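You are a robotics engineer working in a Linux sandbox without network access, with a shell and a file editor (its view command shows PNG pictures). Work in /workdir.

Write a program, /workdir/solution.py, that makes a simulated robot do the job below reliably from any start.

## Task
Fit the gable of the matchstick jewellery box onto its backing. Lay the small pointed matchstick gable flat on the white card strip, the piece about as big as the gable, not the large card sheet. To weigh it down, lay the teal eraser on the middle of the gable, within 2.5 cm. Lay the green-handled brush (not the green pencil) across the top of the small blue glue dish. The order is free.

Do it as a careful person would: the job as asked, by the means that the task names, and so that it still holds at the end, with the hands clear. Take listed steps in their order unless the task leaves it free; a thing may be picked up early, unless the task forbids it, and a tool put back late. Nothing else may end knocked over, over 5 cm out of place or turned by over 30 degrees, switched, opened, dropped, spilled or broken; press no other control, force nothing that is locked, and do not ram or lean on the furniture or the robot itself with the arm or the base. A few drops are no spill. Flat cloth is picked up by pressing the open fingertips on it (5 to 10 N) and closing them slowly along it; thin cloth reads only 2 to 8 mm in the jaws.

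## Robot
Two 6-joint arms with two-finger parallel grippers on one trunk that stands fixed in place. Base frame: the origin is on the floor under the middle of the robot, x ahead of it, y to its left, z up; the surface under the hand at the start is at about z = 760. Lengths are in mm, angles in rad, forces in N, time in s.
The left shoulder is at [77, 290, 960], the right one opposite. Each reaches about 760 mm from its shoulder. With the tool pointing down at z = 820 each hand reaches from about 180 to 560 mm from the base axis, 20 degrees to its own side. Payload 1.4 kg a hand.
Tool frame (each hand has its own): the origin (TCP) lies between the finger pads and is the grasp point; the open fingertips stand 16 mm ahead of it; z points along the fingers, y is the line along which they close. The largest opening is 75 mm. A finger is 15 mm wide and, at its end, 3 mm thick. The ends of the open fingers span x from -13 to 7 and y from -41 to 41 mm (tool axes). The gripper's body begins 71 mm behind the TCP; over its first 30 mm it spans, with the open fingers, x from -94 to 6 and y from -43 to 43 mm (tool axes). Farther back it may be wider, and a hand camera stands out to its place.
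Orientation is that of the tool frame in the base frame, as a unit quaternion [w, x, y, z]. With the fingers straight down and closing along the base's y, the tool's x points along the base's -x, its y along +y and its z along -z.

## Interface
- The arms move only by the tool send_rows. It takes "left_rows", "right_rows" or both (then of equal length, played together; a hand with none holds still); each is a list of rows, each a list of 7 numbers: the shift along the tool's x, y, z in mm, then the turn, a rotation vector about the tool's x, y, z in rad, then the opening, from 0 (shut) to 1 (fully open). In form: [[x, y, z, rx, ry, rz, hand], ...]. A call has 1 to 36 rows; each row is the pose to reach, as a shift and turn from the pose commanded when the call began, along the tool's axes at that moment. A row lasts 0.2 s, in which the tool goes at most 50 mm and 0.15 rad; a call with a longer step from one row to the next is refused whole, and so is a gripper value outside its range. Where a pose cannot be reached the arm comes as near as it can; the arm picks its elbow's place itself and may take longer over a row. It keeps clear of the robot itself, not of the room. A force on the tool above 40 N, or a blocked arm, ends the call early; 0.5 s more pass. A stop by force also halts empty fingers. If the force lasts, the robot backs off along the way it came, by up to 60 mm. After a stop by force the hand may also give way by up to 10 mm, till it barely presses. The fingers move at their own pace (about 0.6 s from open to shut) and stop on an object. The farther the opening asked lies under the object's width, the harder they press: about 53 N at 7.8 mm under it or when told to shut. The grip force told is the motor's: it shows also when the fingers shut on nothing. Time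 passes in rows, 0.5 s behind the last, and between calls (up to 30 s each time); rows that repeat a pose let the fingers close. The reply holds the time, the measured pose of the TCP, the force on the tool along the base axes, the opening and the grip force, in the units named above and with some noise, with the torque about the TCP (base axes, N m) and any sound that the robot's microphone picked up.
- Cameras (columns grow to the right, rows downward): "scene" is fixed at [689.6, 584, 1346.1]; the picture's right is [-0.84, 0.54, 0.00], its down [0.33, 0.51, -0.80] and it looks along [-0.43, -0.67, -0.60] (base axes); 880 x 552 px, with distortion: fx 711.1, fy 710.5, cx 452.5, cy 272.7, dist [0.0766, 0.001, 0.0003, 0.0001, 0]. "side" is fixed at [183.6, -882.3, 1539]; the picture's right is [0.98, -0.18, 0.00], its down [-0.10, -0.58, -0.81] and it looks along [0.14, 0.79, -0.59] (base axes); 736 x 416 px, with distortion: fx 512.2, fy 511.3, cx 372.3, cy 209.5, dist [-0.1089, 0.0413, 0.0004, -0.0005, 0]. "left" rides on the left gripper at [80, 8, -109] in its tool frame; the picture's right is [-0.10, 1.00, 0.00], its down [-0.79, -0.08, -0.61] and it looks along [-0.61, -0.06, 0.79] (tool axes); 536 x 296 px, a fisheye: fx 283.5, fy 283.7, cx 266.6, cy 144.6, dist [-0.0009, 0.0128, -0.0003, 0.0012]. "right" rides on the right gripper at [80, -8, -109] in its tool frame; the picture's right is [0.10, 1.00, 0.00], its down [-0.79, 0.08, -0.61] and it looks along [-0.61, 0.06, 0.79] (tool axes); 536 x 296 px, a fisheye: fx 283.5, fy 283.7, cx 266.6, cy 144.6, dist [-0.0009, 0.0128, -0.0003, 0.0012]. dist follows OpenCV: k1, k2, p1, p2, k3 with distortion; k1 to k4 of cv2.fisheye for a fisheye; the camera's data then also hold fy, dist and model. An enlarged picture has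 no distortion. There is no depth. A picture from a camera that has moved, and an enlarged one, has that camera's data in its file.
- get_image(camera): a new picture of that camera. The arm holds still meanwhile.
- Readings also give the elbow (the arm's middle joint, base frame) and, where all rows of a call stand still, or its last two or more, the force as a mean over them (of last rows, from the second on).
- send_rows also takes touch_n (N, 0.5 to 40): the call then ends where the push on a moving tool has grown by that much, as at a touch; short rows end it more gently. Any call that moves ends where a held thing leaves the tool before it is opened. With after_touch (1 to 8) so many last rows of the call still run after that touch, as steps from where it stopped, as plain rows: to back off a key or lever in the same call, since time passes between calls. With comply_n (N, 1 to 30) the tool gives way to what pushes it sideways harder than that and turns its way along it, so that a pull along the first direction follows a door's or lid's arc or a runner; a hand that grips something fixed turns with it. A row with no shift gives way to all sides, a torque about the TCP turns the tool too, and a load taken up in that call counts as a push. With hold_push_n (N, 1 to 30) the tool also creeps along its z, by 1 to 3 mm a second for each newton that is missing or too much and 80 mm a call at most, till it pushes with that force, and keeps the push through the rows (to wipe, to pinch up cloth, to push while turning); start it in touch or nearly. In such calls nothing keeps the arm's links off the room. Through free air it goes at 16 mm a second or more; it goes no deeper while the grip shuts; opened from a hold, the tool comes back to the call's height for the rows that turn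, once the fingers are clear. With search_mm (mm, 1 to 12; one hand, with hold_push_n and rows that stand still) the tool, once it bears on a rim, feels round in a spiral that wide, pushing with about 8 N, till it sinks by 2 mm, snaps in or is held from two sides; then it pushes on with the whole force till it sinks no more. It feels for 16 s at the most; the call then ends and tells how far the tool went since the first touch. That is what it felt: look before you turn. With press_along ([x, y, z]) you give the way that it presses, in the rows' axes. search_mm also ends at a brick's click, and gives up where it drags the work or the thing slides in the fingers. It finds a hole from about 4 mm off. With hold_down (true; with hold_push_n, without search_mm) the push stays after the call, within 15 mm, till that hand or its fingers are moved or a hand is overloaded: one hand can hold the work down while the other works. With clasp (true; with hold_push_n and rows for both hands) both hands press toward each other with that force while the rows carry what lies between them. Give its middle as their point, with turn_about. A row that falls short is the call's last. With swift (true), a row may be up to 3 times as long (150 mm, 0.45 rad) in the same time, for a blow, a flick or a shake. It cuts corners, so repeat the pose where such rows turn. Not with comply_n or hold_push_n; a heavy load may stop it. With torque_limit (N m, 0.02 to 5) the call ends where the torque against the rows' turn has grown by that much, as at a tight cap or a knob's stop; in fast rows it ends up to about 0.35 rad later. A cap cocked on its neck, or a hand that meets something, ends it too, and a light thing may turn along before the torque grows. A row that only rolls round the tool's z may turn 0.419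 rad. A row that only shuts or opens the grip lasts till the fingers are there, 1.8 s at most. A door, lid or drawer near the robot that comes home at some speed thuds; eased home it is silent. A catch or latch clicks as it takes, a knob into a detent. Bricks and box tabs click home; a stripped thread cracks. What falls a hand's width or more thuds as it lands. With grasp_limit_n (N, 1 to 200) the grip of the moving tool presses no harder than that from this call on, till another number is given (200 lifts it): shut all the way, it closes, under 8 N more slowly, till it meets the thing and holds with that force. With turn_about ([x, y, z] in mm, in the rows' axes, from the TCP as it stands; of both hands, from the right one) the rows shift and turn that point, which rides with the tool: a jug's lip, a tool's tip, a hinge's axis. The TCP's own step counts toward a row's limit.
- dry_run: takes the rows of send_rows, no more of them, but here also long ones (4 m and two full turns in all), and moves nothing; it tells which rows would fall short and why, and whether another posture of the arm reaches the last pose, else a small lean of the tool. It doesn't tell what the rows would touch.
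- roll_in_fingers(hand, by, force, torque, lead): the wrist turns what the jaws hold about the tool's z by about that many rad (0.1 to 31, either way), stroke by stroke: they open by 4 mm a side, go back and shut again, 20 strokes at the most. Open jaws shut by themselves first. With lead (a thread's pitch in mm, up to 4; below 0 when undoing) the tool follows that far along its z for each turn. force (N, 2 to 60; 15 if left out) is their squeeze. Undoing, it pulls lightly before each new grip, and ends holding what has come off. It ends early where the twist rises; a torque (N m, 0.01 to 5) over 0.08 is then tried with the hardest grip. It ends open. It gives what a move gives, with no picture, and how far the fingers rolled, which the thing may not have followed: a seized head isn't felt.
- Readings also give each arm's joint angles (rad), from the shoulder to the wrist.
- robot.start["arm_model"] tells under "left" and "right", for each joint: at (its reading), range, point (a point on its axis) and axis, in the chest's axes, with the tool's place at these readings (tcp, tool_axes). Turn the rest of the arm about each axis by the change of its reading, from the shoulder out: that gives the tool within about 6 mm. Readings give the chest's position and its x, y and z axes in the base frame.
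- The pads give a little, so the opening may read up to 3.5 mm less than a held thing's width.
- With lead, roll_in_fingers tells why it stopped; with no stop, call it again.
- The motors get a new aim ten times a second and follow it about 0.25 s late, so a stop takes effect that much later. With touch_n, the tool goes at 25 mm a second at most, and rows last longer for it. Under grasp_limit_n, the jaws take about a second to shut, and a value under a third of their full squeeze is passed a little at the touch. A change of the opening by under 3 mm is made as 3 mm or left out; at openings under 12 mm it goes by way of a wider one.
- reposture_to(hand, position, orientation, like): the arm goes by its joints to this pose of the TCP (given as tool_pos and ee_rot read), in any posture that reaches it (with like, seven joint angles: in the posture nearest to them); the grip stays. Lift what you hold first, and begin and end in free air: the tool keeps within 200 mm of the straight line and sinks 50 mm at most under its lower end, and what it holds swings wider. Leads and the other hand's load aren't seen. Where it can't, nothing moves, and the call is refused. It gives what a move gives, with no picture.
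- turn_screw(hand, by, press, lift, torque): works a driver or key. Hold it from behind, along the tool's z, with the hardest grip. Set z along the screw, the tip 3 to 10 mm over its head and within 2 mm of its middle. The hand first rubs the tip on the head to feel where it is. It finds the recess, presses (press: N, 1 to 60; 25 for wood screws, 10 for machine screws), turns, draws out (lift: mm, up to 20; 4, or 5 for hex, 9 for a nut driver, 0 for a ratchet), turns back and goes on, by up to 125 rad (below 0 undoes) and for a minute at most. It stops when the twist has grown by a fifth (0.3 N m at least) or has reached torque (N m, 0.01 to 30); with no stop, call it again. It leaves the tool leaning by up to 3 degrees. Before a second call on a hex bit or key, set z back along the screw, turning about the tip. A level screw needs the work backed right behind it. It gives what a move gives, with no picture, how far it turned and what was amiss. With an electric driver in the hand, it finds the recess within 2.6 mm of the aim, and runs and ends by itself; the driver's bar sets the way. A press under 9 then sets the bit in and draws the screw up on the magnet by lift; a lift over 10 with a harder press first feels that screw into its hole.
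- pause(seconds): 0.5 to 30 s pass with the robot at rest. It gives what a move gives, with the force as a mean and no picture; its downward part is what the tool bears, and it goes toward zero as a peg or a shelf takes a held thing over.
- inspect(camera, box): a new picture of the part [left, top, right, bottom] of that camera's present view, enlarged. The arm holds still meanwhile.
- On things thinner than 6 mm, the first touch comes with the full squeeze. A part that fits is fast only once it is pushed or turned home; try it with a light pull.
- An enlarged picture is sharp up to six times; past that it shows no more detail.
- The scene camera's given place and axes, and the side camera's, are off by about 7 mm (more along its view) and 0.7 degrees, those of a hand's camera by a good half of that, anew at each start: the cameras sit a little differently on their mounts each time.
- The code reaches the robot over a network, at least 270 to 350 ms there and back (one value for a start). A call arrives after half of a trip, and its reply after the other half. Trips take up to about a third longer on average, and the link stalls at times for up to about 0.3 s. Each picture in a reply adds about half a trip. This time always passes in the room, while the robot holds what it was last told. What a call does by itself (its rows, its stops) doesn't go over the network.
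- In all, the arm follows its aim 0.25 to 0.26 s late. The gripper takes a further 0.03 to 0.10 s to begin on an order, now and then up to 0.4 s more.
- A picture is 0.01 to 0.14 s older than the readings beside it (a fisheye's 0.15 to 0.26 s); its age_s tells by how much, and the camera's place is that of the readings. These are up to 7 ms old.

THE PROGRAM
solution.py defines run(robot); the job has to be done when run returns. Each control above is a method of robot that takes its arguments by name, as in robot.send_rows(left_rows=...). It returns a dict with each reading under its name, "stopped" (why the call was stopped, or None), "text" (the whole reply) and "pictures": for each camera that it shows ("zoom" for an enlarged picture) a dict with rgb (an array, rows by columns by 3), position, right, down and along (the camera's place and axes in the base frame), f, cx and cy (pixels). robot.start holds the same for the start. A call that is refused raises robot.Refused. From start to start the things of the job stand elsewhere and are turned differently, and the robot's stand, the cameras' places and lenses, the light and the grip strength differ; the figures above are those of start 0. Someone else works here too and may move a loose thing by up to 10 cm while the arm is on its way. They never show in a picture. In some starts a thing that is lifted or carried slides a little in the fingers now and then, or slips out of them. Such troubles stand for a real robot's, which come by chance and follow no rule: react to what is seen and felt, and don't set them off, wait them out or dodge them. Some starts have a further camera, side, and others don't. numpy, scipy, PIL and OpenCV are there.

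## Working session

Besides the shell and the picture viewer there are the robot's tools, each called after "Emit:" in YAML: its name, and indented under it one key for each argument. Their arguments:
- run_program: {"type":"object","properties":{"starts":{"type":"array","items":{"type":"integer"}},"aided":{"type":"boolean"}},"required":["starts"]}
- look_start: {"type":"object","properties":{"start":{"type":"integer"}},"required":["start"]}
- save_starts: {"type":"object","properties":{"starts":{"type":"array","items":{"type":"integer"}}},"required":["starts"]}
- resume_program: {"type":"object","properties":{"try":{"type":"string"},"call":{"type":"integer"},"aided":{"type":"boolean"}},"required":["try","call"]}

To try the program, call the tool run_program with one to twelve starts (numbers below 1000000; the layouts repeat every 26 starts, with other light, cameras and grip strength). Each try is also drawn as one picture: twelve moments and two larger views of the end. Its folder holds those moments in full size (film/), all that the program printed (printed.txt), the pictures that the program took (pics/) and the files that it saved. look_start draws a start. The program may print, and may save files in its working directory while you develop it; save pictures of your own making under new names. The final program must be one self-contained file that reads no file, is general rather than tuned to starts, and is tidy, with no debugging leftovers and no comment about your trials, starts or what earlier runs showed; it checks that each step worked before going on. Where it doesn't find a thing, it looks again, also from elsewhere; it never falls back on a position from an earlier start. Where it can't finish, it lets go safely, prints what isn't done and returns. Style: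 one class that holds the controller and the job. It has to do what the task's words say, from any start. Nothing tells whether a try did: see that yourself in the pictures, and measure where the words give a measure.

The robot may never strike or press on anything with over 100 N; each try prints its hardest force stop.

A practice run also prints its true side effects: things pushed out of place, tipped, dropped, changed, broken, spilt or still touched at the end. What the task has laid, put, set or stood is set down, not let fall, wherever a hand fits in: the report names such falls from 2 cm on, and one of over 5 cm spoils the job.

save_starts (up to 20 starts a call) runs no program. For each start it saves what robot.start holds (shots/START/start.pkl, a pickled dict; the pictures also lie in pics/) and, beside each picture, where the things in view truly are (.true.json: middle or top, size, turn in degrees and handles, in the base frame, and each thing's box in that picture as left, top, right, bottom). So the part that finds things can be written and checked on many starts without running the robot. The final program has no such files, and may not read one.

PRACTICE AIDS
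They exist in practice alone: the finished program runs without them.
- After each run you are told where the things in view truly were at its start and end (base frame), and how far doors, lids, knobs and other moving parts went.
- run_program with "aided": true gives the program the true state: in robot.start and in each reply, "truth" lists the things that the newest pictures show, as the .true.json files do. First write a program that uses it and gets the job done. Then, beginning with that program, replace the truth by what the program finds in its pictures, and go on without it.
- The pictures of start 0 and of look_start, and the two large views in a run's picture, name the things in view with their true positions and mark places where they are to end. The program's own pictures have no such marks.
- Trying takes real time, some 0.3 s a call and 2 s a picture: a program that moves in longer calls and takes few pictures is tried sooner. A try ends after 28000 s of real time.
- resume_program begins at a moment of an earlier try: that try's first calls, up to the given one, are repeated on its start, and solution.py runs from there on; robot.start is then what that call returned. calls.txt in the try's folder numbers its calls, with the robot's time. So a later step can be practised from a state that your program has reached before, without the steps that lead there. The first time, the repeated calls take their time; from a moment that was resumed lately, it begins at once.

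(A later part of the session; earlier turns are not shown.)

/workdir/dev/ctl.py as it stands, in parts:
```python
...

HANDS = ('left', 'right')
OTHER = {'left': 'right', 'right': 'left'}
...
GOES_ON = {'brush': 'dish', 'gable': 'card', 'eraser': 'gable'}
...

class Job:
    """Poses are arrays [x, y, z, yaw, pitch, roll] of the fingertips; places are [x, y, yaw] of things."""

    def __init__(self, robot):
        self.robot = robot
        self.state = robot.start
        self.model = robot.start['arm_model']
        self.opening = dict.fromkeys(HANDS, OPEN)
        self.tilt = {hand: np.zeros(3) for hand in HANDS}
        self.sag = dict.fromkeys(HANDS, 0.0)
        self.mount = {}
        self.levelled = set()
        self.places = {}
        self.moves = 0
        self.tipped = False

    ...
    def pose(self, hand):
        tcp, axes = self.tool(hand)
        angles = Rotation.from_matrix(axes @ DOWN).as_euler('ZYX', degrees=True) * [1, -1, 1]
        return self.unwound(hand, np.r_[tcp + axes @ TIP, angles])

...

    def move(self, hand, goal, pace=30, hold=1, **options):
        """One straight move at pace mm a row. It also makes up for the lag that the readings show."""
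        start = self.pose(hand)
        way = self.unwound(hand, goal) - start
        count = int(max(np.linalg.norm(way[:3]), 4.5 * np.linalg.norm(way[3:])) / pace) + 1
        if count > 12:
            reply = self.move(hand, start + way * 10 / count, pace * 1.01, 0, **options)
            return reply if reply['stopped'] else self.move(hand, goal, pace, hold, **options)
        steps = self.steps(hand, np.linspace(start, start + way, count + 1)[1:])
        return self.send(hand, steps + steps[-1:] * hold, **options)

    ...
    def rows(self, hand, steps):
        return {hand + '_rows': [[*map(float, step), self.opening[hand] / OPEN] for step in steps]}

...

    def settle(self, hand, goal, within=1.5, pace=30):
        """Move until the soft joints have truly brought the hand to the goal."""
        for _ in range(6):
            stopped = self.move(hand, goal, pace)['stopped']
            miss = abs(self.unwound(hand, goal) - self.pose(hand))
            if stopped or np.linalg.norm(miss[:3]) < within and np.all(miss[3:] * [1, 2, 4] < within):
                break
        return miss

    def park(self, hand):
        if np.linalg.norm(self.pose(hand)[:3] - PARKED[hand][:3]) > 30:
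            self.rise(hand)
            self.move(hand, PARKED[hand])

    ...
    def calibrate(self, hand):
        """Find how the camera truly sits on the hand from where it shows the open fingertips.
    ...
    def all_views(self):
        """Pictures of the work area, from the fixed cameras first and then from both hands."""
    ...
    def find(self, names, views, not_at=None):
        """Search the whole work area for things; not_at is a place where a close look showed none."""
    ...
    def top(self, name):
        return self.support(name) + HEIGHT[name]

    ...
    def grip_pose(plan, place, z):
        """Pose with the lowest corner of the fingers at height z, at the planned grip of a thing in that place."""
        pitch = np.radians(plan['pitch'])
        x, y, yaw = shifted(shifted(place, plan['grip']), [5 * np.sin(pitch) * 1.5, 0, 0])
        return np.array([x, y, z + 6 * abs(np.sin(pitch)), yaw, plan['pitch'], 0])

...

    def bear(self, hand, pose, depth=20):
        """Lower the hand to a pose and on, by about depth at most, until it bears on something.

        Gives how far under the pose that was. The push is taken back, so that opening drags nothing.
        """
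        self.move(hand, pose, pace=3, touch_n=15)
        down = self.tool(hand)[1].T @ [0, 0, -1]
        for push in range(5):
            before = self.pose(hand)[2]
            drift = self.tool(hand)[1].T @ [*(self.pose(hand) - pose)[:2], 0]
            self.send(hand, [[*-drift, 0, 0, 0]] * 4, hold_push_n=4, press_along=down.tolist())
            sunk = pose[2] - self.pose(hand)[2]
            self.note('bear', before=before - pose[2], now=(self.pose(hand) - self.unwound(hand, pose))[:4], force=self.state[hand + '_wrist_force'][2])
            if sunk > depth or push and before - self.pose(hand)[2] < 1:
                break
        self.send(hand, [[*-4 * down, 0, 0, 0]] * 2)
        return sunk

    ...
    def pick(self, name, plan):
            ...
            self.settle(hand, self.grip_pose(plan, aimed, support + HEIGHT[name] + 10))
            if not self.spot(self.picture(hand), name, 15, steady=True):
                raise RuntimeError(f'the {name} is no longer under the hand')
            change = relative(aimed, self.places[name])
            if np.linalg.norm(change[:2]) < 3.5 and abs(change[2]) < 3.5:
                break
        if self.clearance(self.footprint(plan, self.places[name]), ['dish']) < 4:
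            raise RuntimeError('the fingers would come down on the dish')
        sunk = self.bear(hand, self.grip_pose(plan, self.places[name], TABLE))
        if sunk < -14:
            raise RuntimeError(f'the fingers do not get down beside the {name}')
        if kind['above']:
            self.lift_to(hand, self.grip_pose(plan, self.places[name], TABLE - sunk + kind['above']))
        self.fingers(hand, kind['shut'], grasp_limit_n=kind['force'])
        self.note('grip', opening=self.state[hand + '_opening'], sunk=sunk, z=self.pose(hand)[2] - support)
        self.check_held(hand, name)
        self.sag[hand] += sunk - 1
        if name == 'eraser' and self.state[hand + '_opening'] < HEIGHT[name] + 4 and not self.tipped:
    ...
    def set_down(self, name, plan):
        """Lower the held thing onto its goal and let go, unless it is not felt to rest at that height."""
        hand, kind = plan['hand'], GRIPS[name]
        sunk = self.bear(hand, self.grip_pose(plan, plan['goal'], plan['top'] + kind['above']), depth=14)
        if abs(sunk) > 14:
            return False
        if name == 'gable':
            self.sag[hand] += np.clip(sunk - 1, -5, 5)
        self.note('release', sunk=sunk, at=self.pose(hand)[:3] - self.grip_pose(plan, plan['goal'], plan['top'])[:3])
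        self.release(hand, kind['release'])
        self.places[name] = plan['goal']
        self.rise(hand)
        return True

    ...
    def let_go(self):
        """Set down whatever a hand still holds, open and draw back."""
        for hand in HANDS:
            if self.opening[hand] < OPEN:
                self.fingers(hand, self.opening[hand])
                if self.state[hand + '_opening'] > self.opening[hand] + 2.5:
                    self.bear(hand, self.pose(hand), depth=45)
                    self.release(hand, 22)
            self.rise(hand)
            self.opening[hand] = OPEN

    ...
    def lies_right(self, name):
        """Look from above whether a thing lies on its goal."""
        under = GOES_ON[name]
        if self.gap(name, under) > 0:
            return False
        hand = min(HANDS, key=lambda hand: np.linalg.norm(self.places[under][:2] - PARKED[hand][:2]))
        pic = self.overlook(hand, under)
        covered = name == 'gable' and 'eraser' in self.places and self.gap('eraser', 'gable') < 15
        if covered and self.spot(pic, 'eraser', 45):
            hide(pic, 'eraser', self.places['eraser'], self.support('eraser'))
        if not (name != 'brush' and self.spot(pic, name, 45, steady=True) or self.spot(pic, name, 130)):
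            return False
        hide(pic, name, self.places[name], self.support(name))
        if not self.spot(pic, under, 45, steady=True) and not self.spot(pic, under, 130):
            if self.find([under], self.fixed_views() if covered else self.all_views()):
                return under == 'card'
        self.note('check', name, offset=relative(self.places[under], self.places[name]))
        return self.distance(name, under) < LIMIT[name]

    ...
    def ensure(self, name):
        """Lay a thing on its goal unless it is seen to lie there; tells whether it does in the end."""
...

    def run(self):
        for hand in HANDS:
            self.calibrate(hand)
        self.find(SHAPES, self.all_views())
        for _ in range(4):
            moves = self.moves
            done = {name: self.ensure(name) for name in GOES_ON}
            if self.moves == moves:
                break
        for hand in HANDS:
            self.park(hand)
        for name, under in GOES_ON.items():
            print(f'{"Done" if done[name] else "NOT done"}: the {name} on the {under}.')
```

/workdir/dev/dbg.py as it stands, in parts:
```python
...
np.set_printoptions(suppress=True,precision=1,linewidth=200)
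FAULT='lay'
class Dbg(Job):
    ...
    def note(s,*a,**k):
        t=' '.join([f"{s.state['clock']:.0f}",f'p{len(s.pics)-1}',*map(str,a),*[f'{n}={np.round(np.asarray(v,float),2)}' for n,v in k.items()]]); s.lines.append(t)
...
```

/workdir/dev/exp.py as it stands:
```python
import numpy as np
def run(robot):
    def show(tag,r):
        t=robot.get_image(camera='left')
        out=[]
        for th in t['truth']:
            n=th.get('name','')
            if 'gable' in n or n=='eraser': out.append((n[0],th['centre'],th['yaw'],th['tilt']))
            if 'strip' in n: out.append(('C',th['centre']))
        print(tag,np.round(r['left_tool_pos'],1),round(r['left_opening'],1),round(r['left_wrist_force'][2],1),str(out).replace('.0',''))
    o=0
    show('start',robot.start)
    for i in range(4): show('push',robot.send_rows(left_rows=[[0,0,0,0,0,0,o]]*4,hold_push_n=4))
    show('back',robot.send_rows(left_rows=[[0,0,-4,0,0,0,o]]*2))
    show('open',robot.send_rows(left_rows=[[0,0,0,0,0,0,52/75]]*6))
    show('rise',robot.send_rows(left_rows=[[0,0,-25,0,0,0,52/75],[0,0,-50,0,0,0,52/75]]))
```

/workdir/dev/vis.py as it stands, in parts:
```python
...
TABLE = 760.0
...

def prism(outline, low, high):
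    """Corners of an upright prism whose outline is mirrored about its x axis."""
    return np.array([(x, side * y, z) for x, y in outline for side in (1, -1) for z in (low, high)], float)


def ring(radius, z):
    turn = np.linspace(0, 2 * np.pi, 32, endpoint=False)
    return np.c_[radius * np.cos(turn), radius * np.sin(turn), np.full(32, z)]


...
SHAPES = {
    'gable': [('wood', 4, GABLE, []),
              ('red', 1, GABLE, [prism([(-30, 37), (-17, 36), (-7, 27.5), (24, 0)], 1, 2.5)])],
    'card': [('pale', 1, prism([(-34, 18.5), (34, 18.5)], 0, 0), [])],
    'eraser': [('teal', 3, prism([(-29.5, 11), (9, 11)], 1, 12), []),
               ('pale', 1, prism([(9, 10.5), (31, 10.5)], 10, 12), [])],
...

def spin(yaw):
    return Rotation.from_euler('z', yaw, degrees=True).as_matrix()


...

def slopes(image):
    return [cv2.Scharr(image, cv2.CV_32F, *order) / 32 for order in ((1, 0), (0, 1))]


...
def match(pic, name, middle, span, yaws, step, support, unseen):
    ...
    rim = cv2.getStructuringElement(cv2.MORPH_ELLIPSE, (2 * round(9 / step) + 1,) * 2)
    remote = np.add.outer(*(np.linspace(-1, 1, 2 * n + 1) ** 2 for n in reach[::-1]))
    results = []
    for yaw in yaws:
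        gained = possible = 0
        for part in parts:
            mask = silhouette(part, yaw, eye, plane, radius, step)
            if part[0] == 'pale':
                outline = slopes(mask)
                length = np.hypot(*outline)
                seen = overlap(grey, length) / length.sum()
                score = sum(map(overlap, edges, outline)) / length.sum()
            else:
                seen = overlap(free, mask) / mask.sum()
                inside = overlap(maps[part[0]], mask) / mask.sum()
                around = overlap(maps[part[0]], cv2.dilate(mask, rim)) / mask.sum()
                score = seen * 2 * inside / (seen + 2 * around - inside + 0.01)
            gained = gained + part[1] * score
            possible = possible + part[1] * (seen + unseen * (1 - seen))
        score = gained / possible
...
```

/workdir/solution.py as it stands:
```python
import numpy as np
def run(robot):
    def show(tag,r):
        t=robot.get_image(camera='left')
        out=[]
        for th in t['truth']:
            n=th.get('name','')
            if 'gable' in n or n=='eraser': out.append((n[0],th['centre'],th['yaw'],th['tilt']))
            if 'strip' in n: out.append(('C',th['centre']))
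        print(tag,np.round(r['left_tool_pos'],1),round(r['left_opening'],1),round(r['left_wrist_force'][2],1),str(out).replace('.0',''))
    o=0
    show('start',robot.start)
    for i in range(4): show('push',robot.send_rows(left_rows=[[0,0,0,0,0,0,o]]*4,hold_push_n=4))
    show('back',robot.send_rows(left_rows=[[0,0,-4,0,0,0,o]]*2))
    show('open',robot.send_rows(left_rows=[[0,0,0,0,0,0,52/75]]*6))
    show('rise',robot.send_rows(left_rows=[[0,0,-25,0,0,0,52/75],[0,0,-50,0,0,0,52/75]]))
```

Emit:
resume_program:
  try: "028_start5"
  call: 339
  aided: true

```text
start 5: the program ran to its end; ended at 524 s after 15 calls; force stops 0; side effects: none; picture: runs/029_start5/film.png
truly, at the start (base frame, mm): matchstick gable middle [247.0, -120.0, 762.0], turned 42.0 degrees; card strip middle [350.0, 50.0, 760.0], its own corners [[314.0, 64.0, 760.0], [318.0, 27.0, 760.0], [386.0, 35.0, 760.0], [382.0, 72.0, 760.0]], 100% lying open; eraser middle [351.0, 211.0, 766.0], turned -90.0 degrees; glue brush middle [348.0, -218.0, 764.0], turned 101.0 degrees; glue dish middle [528.0, -178.0, 773.0], turned -118.0 degrees; long matchstick panel middle [538.0, 12.0, 763.0], turned -90.0 degrees; match middle [466.0, 251.0, 761.0], turned -66.0 degrees; match middle [480.0, 240.0, 761.0], turned -71.0 degrees; match middle [506.0, 224.0, 761.0], turned -43.0 degrees; match middle [476.0, 256.0, 764.0], turned 33.0 degrees; match middle [486.0, 268.0, 761.0], turned 113.0 degrees; match middle [486.0, 273.0, 764.0], turned 7.0 degrees; match middle [471.0, 286.0, 761.0], turned -92.0 degrees; match middle [524.0, 240.0, 761.0], turned 106.0 degrees; match middle [537.0, 224.0, 761.0], turned -114.0 degrees; match middle [528.0, 247.0, 764.0], turned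 84.0 degrees
truly, at the end (base frame, mm): matchstick gable middle [350.0, 55.0, 762.0], turned 84.0 degrees; card strip middle [341.0, 76.0, 760.0], its own corners [[305.0, 90.0, 760.0], [310.0, 53.0, 760.0], [378.0, 63.0, 760.0], [372.0, 100.0, 760.0]], 100% lying open; eraser middle [350.0, 50.0, 769.0], turned -173.0 degrees; glue brush middle [533.0, -180.0, 790.0], turned -136.0 degrees; glue dish middle [529.0, -179.0, 773.0], turned -119.0 degrees; long matchstick panel middle [538.0, 12.0, 763.0], turned -90.0 degrees; match middle [480.0, 240.0, 761.0], turned -71.0 degrees; match middle [466.0, 251.0, 761.0], turned -66.0 degrees; match middle [506.0, 224.0, 761.0], turned -43.0 degrees; match middle [476.0, 256.0, 764.0], turned 33.0 degrees; match middle [537.0, 224.0, 761.0], turned -114.0 degrees; match middle [486.0, 268.0, 761.0], turned 113.0 degrees; match middle [524.0, 240.0, 761.0], turned 106.0 degrees; match middle [486.0, 273.0, 764.0], turned 7.0 degrees; match middle [471.0, 286.0, 761.0], turned -92.0 degrees; match middle [528.0, 247.0, 764.0], turned 84.0 degrees
truly, parts that move: blue matchbox tray slides from 0 (shut) to 40 (open) mm: 0 at the start, 0 to 0 on the way, 0 at the end
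start [352.4  51.9 793. ] 22.0 1.4 [('m', [350, 56, 762], 84, 0), ('C', [345, 59, 760]), ('e', [349, 51, 776], -173, 7)]
push [352.9  51.2 786.5] 22.0 4.4 [('m', [350, 56, 762], 84, 0), ('C', [345, 60, 760]), ('e', [350, 51, 770], -173, 7)]
push [353.6  50.5 786.2] 22.0 6.5 [('m', [350, 55, 761], 84, 0), ('C', [341, 76, 760]), ('e', [350, 50, 770], -173, 7)]
push [353.5  50.4 786.1] 22.0 6.3 [('m', [350, 55, 761], 84, 0), ('C', [341, 76, 760]), ('e', [350, 50, 770], -173, 7)]
push [353.6  50.5 786. ] 22.0 6.3 [('m', [350, 55, 761], 84, 0), ('C', [341, 76, 760]), ('e', [350, 50, 770], -173, 6)]
back [353.3  50.1 786.2] 22.0 5.0 [('m', [350, 55, 761], 84, 0), ('C', [341, 76, 760]), ('e', [350, 50, 770], -173, 6)]
open [354.2  49.6 783.5] 51.9 2.9 [('m', [350, 55, 762], 84, 1), ('C', [341, 76, 760]), ('e', [350, 50, 769], -173, 1)]
rise [349.6  54.  819.2] 51.9 -2.6 [('m', [350, 55, 762], 84, 1), ('C', [341, 76, 760]), ('e', [350, 50, 769], -173, 1)]
```

```bash
cd /workdir/dev; sed -i 's/hold_push_n=4/hold_push_n=1.5/' exp.py; cp exp.py ../solution.py
```

```text
(no output)
```

Emit:
resume_program:
  try: "028_start5"
  call: 339
  aided: true

```text
start 5: the program ran to its end; ended at 524 s after 15 calls; force stops 0; side effects: none; picture: runs/030_start5/film.png
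truly, at the start (base frame, mm): matchstick gable middle [247.0, -120.0, 762.0], turned 42.0 degrees; card strip middle [350.0, 50.0, 760.0], its own corners [[314.0, 64.0, 760.0], [318.0, 27.0, 760.0], [386.0, 35.0, 760.0], [382.0, 72.0, 760.0]], 100% lying open; eraser middle [351.0, 211.0, 766.0], turned -90.0 degrees; glue brush middle [348.0, -218.0, 764.0], turned 101.0 degrees; glue dish middle [528.0, -178.0, 773.0], turned -118.0 degrees; long matchstick panel middle [538.0, 12.0, 763.0], turned -90.0 degrees; match middle [466.0, 251.0, 761.0], turned -66.0 degrees; match middle [480.0, 240.0, 761.0], turned -71.0 degrees; match middle [506.0, 224.0, 761.0], turned -43.0 degrees; match middle [476.0, 256.0, 764.0], turned 33.0 degrees; match middle [486.0, 268.0, 761.0], turned 113.0 degrees; match middle [486.0, 273.0, 764.0], turned 7.0 degrees; match middle [471.0, 286.0, 761.0], turned -92.0 degrees; match middle [524.0, 240.0, 761.0], turned 106.0 degrees; match middle [537.0, 224.0, 761.0], turned -114.0 degrees; match middle [528.0, 247.0, 764.0], turned 84.0 degrees
truly, at the end (base frame, mm): matchstick gable middle [350.0, 55.0, 762.0], turned 84.0 degrees; card strip middle [345.0, 59.0, 760.0], its own corners [[309.0, 74.0, 760.0], [313.0, 37.0, 760.0], [380.0, 44.0, 760.0], [376.0, 81.0, 760.0]], 100% lying open; eraser middle [349.0, 50.0, 769.0], turned -173.0 degrees; glue brush middle [533.0, -180.0, 790.0], turned -136.0 degrees; glue dish middle [529.0, -179.0, 773.0], turned -119.0 degrees; long matchstick panel middle [538.0, 12.0, 763.0], turned -90.0 degrees; match middle [480.0, 240.0, 761.0], turned -71.0 degrees; match middle [466.0, 251.0, 761.0], turned -66.0 degrees; match middle [506.0, 224.0, 761.0], turned -43.0 degrees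; match middle [476.0, 256.0, 764.0], turned 33.0 degrees; match middle [537.0, 224.0, 761.0], turned -114.0 degrees; match middle [486.0, 268.0, 761.0], turned 113.0 degrees; match middle [524.0, 240.0, 761.0], turned 106.0 degrees; match middle [486.0, 273.0, 764.0], turned 7.0 degrees; match middle [471.0, 286.0, 761.0], turned -92.0 degrees; match middle [528.0, 247.0, 764.0], turned 84.0 degrees
start [352.4  51.9 793. ] 22.0 1.4 [('m', [350, 56, 762], 84, 0), ('C', [345, 59, 760]), ('e', [349, 51, 776], -173, 7)]
push [352.5  51.7 787. ] 22.0 2.2 [('m', [350, 56, 762], 84, 1), ('C', [345, 59, 760]), ('e', [349, 51, 770], -173, 7)]
push [352.7  51.6 786.7] 22.0 3.0 [('m', [350, 56, 762], 84, 0), ('C', [345, 59, 760]), ('e', [349, 51, 770], -173, 7)]
push [352.7  51.5 786.5] 22.0 4.4 [('m', [350, 56, 761], 84, 0), ('C', [345, 59, 760]), ('e', [349, 51, 770], -173, 7)]
push [353.1  51.4 786.2] 22.0 4.8 [('m', [350, 56, 761], 84, 0), ('C', [345, 59, 760]), ('e', [349, 51, 770], -173, 7)]
back [353.1  51.4 786.4] 22.0 2.3 [('m', [350, 56, 761], 84, 0), ('C', [345, 59, 760]), ('e', [349, 51, 770], -173, 7)]
open [352.2  52.2 784.3] 51.9 1.3 [('m', [350, 55, 762], 84, 0), ('C', [345, 59, 760]), ('e', [349, 50, 769], -173, 0)]
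rise [350.8  54.9 824.9] 51.9 -2.1 [('m', [350, 55, 762], 84, 0), ('C', [345, 59, 760]), ('e', [349, 50, 769], -173, 0)]
```

```bash
cd /workdir/dev; cp ctl.py ctl_v4.py; python - <<'E'
c=open('ctl.py').read(); v=open('vis.py').read()
def rep(a,b):
    global c
    assert c.count(a)==1,(c.count(a),a)
    c=c.replace(a,b)
rep("def bear(self, hand, pose, depth=20):","def bear(self, hand, pose, force, depth):")
rep("until it bears on something.","until it bears with that force.")
rep("hold_push_n=4,","hold_push_n=force,")
rep("self.grip_pose(plan, self.places[name], TABLE))\n        if sunk < -14","self.grip_pose(plan, self.places[name], TABLE), force=4, depth=20)\n        if sunk < -14")
rep("plan['top'] + kind['above']), depth=14)","plan['top'] + kind['above']), force=2, depth=14)")
rep("self.bear(hand, self.pose(hand), depth=45)","self.bear(hand, self.pose(hand), force=2, depth=45)")
rep("""                break
        return miss
""","""                break
""")
rep("                return under == 'card'\n","                return under == 'card'  # out of sight because it is covered\n")
a=c.index("    def run(self):")
c=c[:a]+'''    def run(self):
        """Go through the steps until a whole round of looks finds nothing left to move."""
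        done = dict.fromkeys(GOES_ON, False)
        try:
            for hand in HANDS:
                self.calibrate(hand)
            self.find(SHAPES, self.all_views())
            for _ in range(4):
                moves = self.moves
                for name in GOES_ON:
                    done[name] = self.ensure(name)
                if self.moves == moves:
                    break
        except self.robot.Refused as refusal:
            print(f'Stopping: {refusal}')
            self.let_go()
        for name, under in GOES_ON.items():
            print(f'{"Done" if done[name] else "NOT done"}: the {name} on the {under}.')
        for hand in HANDS:
            self.park(hand)
'''
# constants go to the top of the file
a=c.index("HANDS = ("); b=c.index("class Job:")
consts=c[a:b].rstrip()+'\n'
c=c[:a]+c[b:]
open('consts_old.txt','w').write(consts)
open('ctl.py','w').write(c); print(consts)
d=open('dbg.py').read()
a=d.index("    def settle("); b=d.index("    def move(")
d=d[:a]+d[b:]
d=d.replace("FAULT='lay'","FAULT=''")
open('dbg.py','w').write(d)
E
```

```text
HANDS = ('left', 'right')
OTHER = {'left': 'right', 'right': 'left'}
DOWN = np.diag([-1.0, 1, -1])
TIP = np.array([0.5, 0, 16])  # middle between the fingertips' ends, in the tool frame
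JOINTS = [0, 1, 3, 4, 5, 6]
OPEN = 75
HOVER = TABLE + 65
PARKED = {hand: np.array([300, y, TABLE + 175, 0, 0, 0]) for hand, y in zip(HANDS, (340, -340))}
WORK_AREA = ([440, 0], [270, 400])
GOES_ON = {'brush': 'dish', 'gable': 'card', 'eraser': 'gable'}
HEIGHT = {'card': 0.3, 'gable': 3.2, 'eraser': 12, 'brush': 8, 'dish': 27}
# at: where the tool may grip (along, across, turn), with the opening to come down with and a cost;
# shut: opening asked; release: how much wider it opens; widths: read when the thing is held;
# above: fingertips over what it lies on; lean: cost of a degree of pitch.
GRIPS = {
    'gable': dict(at=[((5.8, 0.9, 90), 64, 0), ((-0.5, -10.6, 140), 75, 25), ((0.1, 12.1, 41), 75, 25)],
                  shut=40, release=14, widths=(44, 64), force=12, above=0, lean=2),
    'eraser': dict(at=[((0, 0, 0), 42, 0)], shut=0, release=30, widths=(8, 26), force=15, above=4.5, lean=0.7),
    'brush': dict(at=[((along, 0, 0), 28, abs(along - 4)) for along in (4, -14, 26)],
                  shut=0, release=27, widths=(5, 11), force=20, above=0, lean=0.3),
}
BRUSH_ENDS = [((along, 0, 0), 28, abs(along) / 2) for along in (44, 62, -40, -56)]  # to take it off the dish
PITCHES = (0, 10, -10, 20, -20, 30)
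VIEW_AHEAD = 16
LEANING_BRUSH = 18  # height of its middle with one end on the dish and one on the table
LIMIT = {'brush': 20, 'gable': 12, 'eraser': 16}
FOUND = {'gable': 0.72, 'card': 0.8, 'eraser': 0.55, 'brush': 0.47, 'dish': 0.55}
FOUND_NEARBY = {'gable': 0.45, 'card': 0.6, 'eraser': 0.4, 'brush': 0.5, 'dish': 0.45}
```

```bash
cd /workdir/dev; python - <<'E'
v=open('vis.py').read()
head='''"""Lay the brush across the glue dish, the gable on its card strip and the eraser on the gable.

Things are found by matching their shapes and colours, roughly in the fixed cameras and closely in the
hands' cameras. Heights are felt. Each step is looked at afterwards and done again if it does not hold.
Lengths are in mm, angles in degrees, forces in N. A place is [x, y, yaw] of a thing's middle;
a pose is [x, y, z, yaw, pitch, roll] of the point between a hand's fingertips.
"""
from itertools import product

import cv2
import numpy as np
from scipy import ndimage
from scipy.optimize import least_squares
from scipy.spatial.transform import Rotation

# The room and the robot
TABLE = 760.0
HOVER = TABLE + 65  # an empty hand travels no lower
WORK_AREA = ([440, 0], [270, 400])  # middle and half sides
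HANDS = ('left', 'right')
OTHER = {'left': 'right', 'right': 'left'}
PARKED = {hand: np.array([300, y, TABLE + 175, 0, 0, 0]) for hand, y in zip(HANDS, (340, -340))}
JOINTS = [0, 1, 3, 4, 5, 6]  # the readings that belong to moving joints
DOWN = np.diag([-1.0, 1, -1])  # tool axes with the fingers straight down
TIP = np.array([0.5, 0, 16])  # middle between the fingertips' ends, in the tool frame
OPEN = 75

# The job
GOES_ON = {'brush': 'dish', 'gable': 'card', 'eraser': 'gable'}
LIMIT = {'brush': 20, 'gable': 12, 'eraser': 16}  # greatest distance from the middle of what it goes on
HEIGHT = {'card': 0.3, 'gable': 3.2, 'eraser': 12, 'brush': 8, 'dish': 27}
LEANING_BRUSH = 18  # height of its middle with one end on the dish and one on the table

# Gripping. at: where the tool may grip (along, across, turn), the opening to come down with and a cost;
# shut: opening asked; release: how much wider it opens; widths: read while the thing is held;
# above: fingertips over what the thing lies on; lean: cost of a degree of pitch.
GRIPS = {
    'gable': dict(at=[((5.8, 0.9, 90), 64, 0), ((-0.5, -10.6, 140), 75, 25), ((0.1, 12.1, 41), 75, 25)],
                  shut=40, release=14, widths=(44, 64), force=12, above=0, lean=2),
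    'eraser': dict(at=[((0, 0, 0), 42, 0)], shut=0, release=30, widths=(8, 26), force=15, above=4.5, lean=0.7),
    'brush': dict(at=[((along, 0, 0), 28, abs(along - 4)) for along in (4, -14, 26)],
                  shut=0, release=27, widths=(5, 11), force=20, above=0, lean=0.3),
}
BRUSH_ENDS = [((along, 0, 0), 28, abs(along) / 2) for along in (44, 62, -40, -56)]  # to take it off the dish
PITCHES = (0, 10, -10, 20, -20, 30)
VIEW_AHEAD = 16

# Seeing: middle and half width of each hue, and the least scores that count as found.
HUES = {'green': (130, 24), 'teal': (177, 17), 'blue': (214, 18), 'wood': (22, 36)}
FOUND = {'gable': 0.72, 'card': 0.8, 'eraser': 0.55, 'brush': 0.47, 'dish': 0.55}
FOUND_NEARBY = {'gable': 0.45, 'card': 0.6, 'eraser': 0.4, 'brush': 0.5, 'dish': 0.45}


'''
if not v.startswith('"""Lay'):
    v=head+v[v.index('def prism'):]
v=v.replace("def ring(radius, z):\n","def ring(radius, z):\n    \"\"\"Points on a level circle about the z axis.\"\"\"\n") if 'level circle' not in v else v
v=v.replace("def spin(yaw):\n    return","def spin(yaw):\n    \"\"\"Rotation matrix about the z axis.\"\"\"\n    return")
v=v.replace("def slopes(image):\n    return","def slopes(image):\n    \"\"\"An image's gradient along its columns and its rows.\"\"\"\n    return")
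v=v.replace("def prism(outline, low, high):","def prism(half, low, high):").replace("Corners of an upright prism whose outline is mirrored about its x axis.","Corners of an upright prism, from the half of its outline on one side of its x axis.").replace("for x, y in outline for side","for x, y in half for side")
v=v.replace("""                outline = slopes(mask)
                length = np.hypot(*outline)""","""                border = slopes(mask)
                length = np.hypot(*border)""").replace("edges, outline))","edges, border))")
open('vis.py','w').write(v)
c=open('ctl.py').read()
c=c.replace('''    """Poses are arrays [x, y, z, yaw, pitch, roll] of the fingertips; places are [x, y, yaw] of things."""
''','''    """Controls both arms and does the job.

    A plan is a dict: the hand, its grip, opening and pitch, the goal (a place) and the height of its top.
    """
''')
c=c.replace("""        self.tilt = {hand: np.zeros(3) for hand in HANDS}
        self.sag = dict.fromkeys(HANDS, 0.0)
        self.mount = {}
""","""        self.tilt = {hand: np.zeros(3) for hand in HANDS}  # true lean beyond what is read, rad
        self.sag = dict.fromkeys(HANDS, 0.0)  # true height beyond what is read
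        self.mount = {}  # shift and turn of each hand's camera from its given place
""")
open('ctl.py','w').write(c)
E
cat > final.sh <<'E'
cd /workdir/dev; python - <<'P'
s=open('vis.py').read()+open('ctl.py').read()
s=''.join(l for l in s.splitlines(True) if 'self.note(' not in l)
s=s.rstrip()+'\n\n\ndef run(robot):\n    Job(robot).run()\n'
open('final.py','w').write(s); open('../solution.py','w').write(s)
P
python -m pyflakes ../solution.py; python -m pycodestyle --max-line-length=120 ../solution.py; python -m py_compile ../solution.py; wc -l ../solution.py
E
sh final.sh; awk 'length>120' ../solution.py; sed -n '/^def attitude/,/def steps/p' ../solution.py | head -60
```

```text
1003 ../solution.py
def attitude(angles):
    """Tool axes for yaw, pitch (fingers leaning ahead) and roll in degrees; all zero points straight down."""
    yaw, pitch, roll = angles
    return Rotation.from_euler('ZYX', [yaw, -pitch, roll], degrees=True).as_matrix() @ DOWN


def wrap(angle, period=360):
    return (angle + period / 2) % period - period / 2


def shifted(place, offset):
    """The place (x, y, yaw) that lies at offset (along, across, turn) in the axes of place."""
    return np.asarray(place, float) + spin(place[2]) @ offset


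def relative(place, other):
    """The offset that shifts place to other."""
    offset = spin(place[2]).T @ (np.asarray(other) - place)
    return np.r_[offset[:2], wrap(offset[2])]


class Job:
    """Controls both arms and does the job.

    A plan is a dict: the hand, its grip, opening and pitch, the goal (a place) and the height of its top.
    """

    def __init__(self, robot):
        self.robot = robot
        self.state = robot.start
        self.model = robot.start['arm_model']
        self.opening = dict.fromkeys(HANDS, OPEN)
        self.tilt = {hand: np.zeros(3) for hand in HANDS}  # true lean beyond what is read, rad
        self.sag = dict.fromkeys(HANDS, 0.0)  # true height beyond what is read
        self.mount = {}  # shift and turn of each hand's camera from its given place
        self.levelled = set()
        self.places = {}
        self.moves = 0
        self.tipped = False

    # Arms

    def bearing(self, hand, point):
        axis = self.model[hand]['point'][0]
        return np.degrees(np.arctan2(point[1] - axis[1], point[0] - axis[0]))

    def skew(self, hand, point):
        """The turn from the tool's axes as they are read to the true ones."""
        return Rotation.from_rotvec(spin(self.bearing(hand, point)) @ self.tilt[hand]).as_matrix()

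    def reading(self, hand):
        w, x, y, z = self.state[hand + '_ee_rot']
        return np.array(self.state[hand + '_tool_pos']), Rotation.from_quat([x, y, z, w]).as_matrix()

    def tool(self, hand):
        """Best knowledge of where the TCP and the tool's axes truly are."""
        tcp, axes = self.reading(hand)
        return tcp + [0, 0, self.sag[hand]], self.skew(hand, tcp) @ axes
    def pose(self, hand):
python3.13: No module named pyflakes
python3.13: No module named pycodestyle
```

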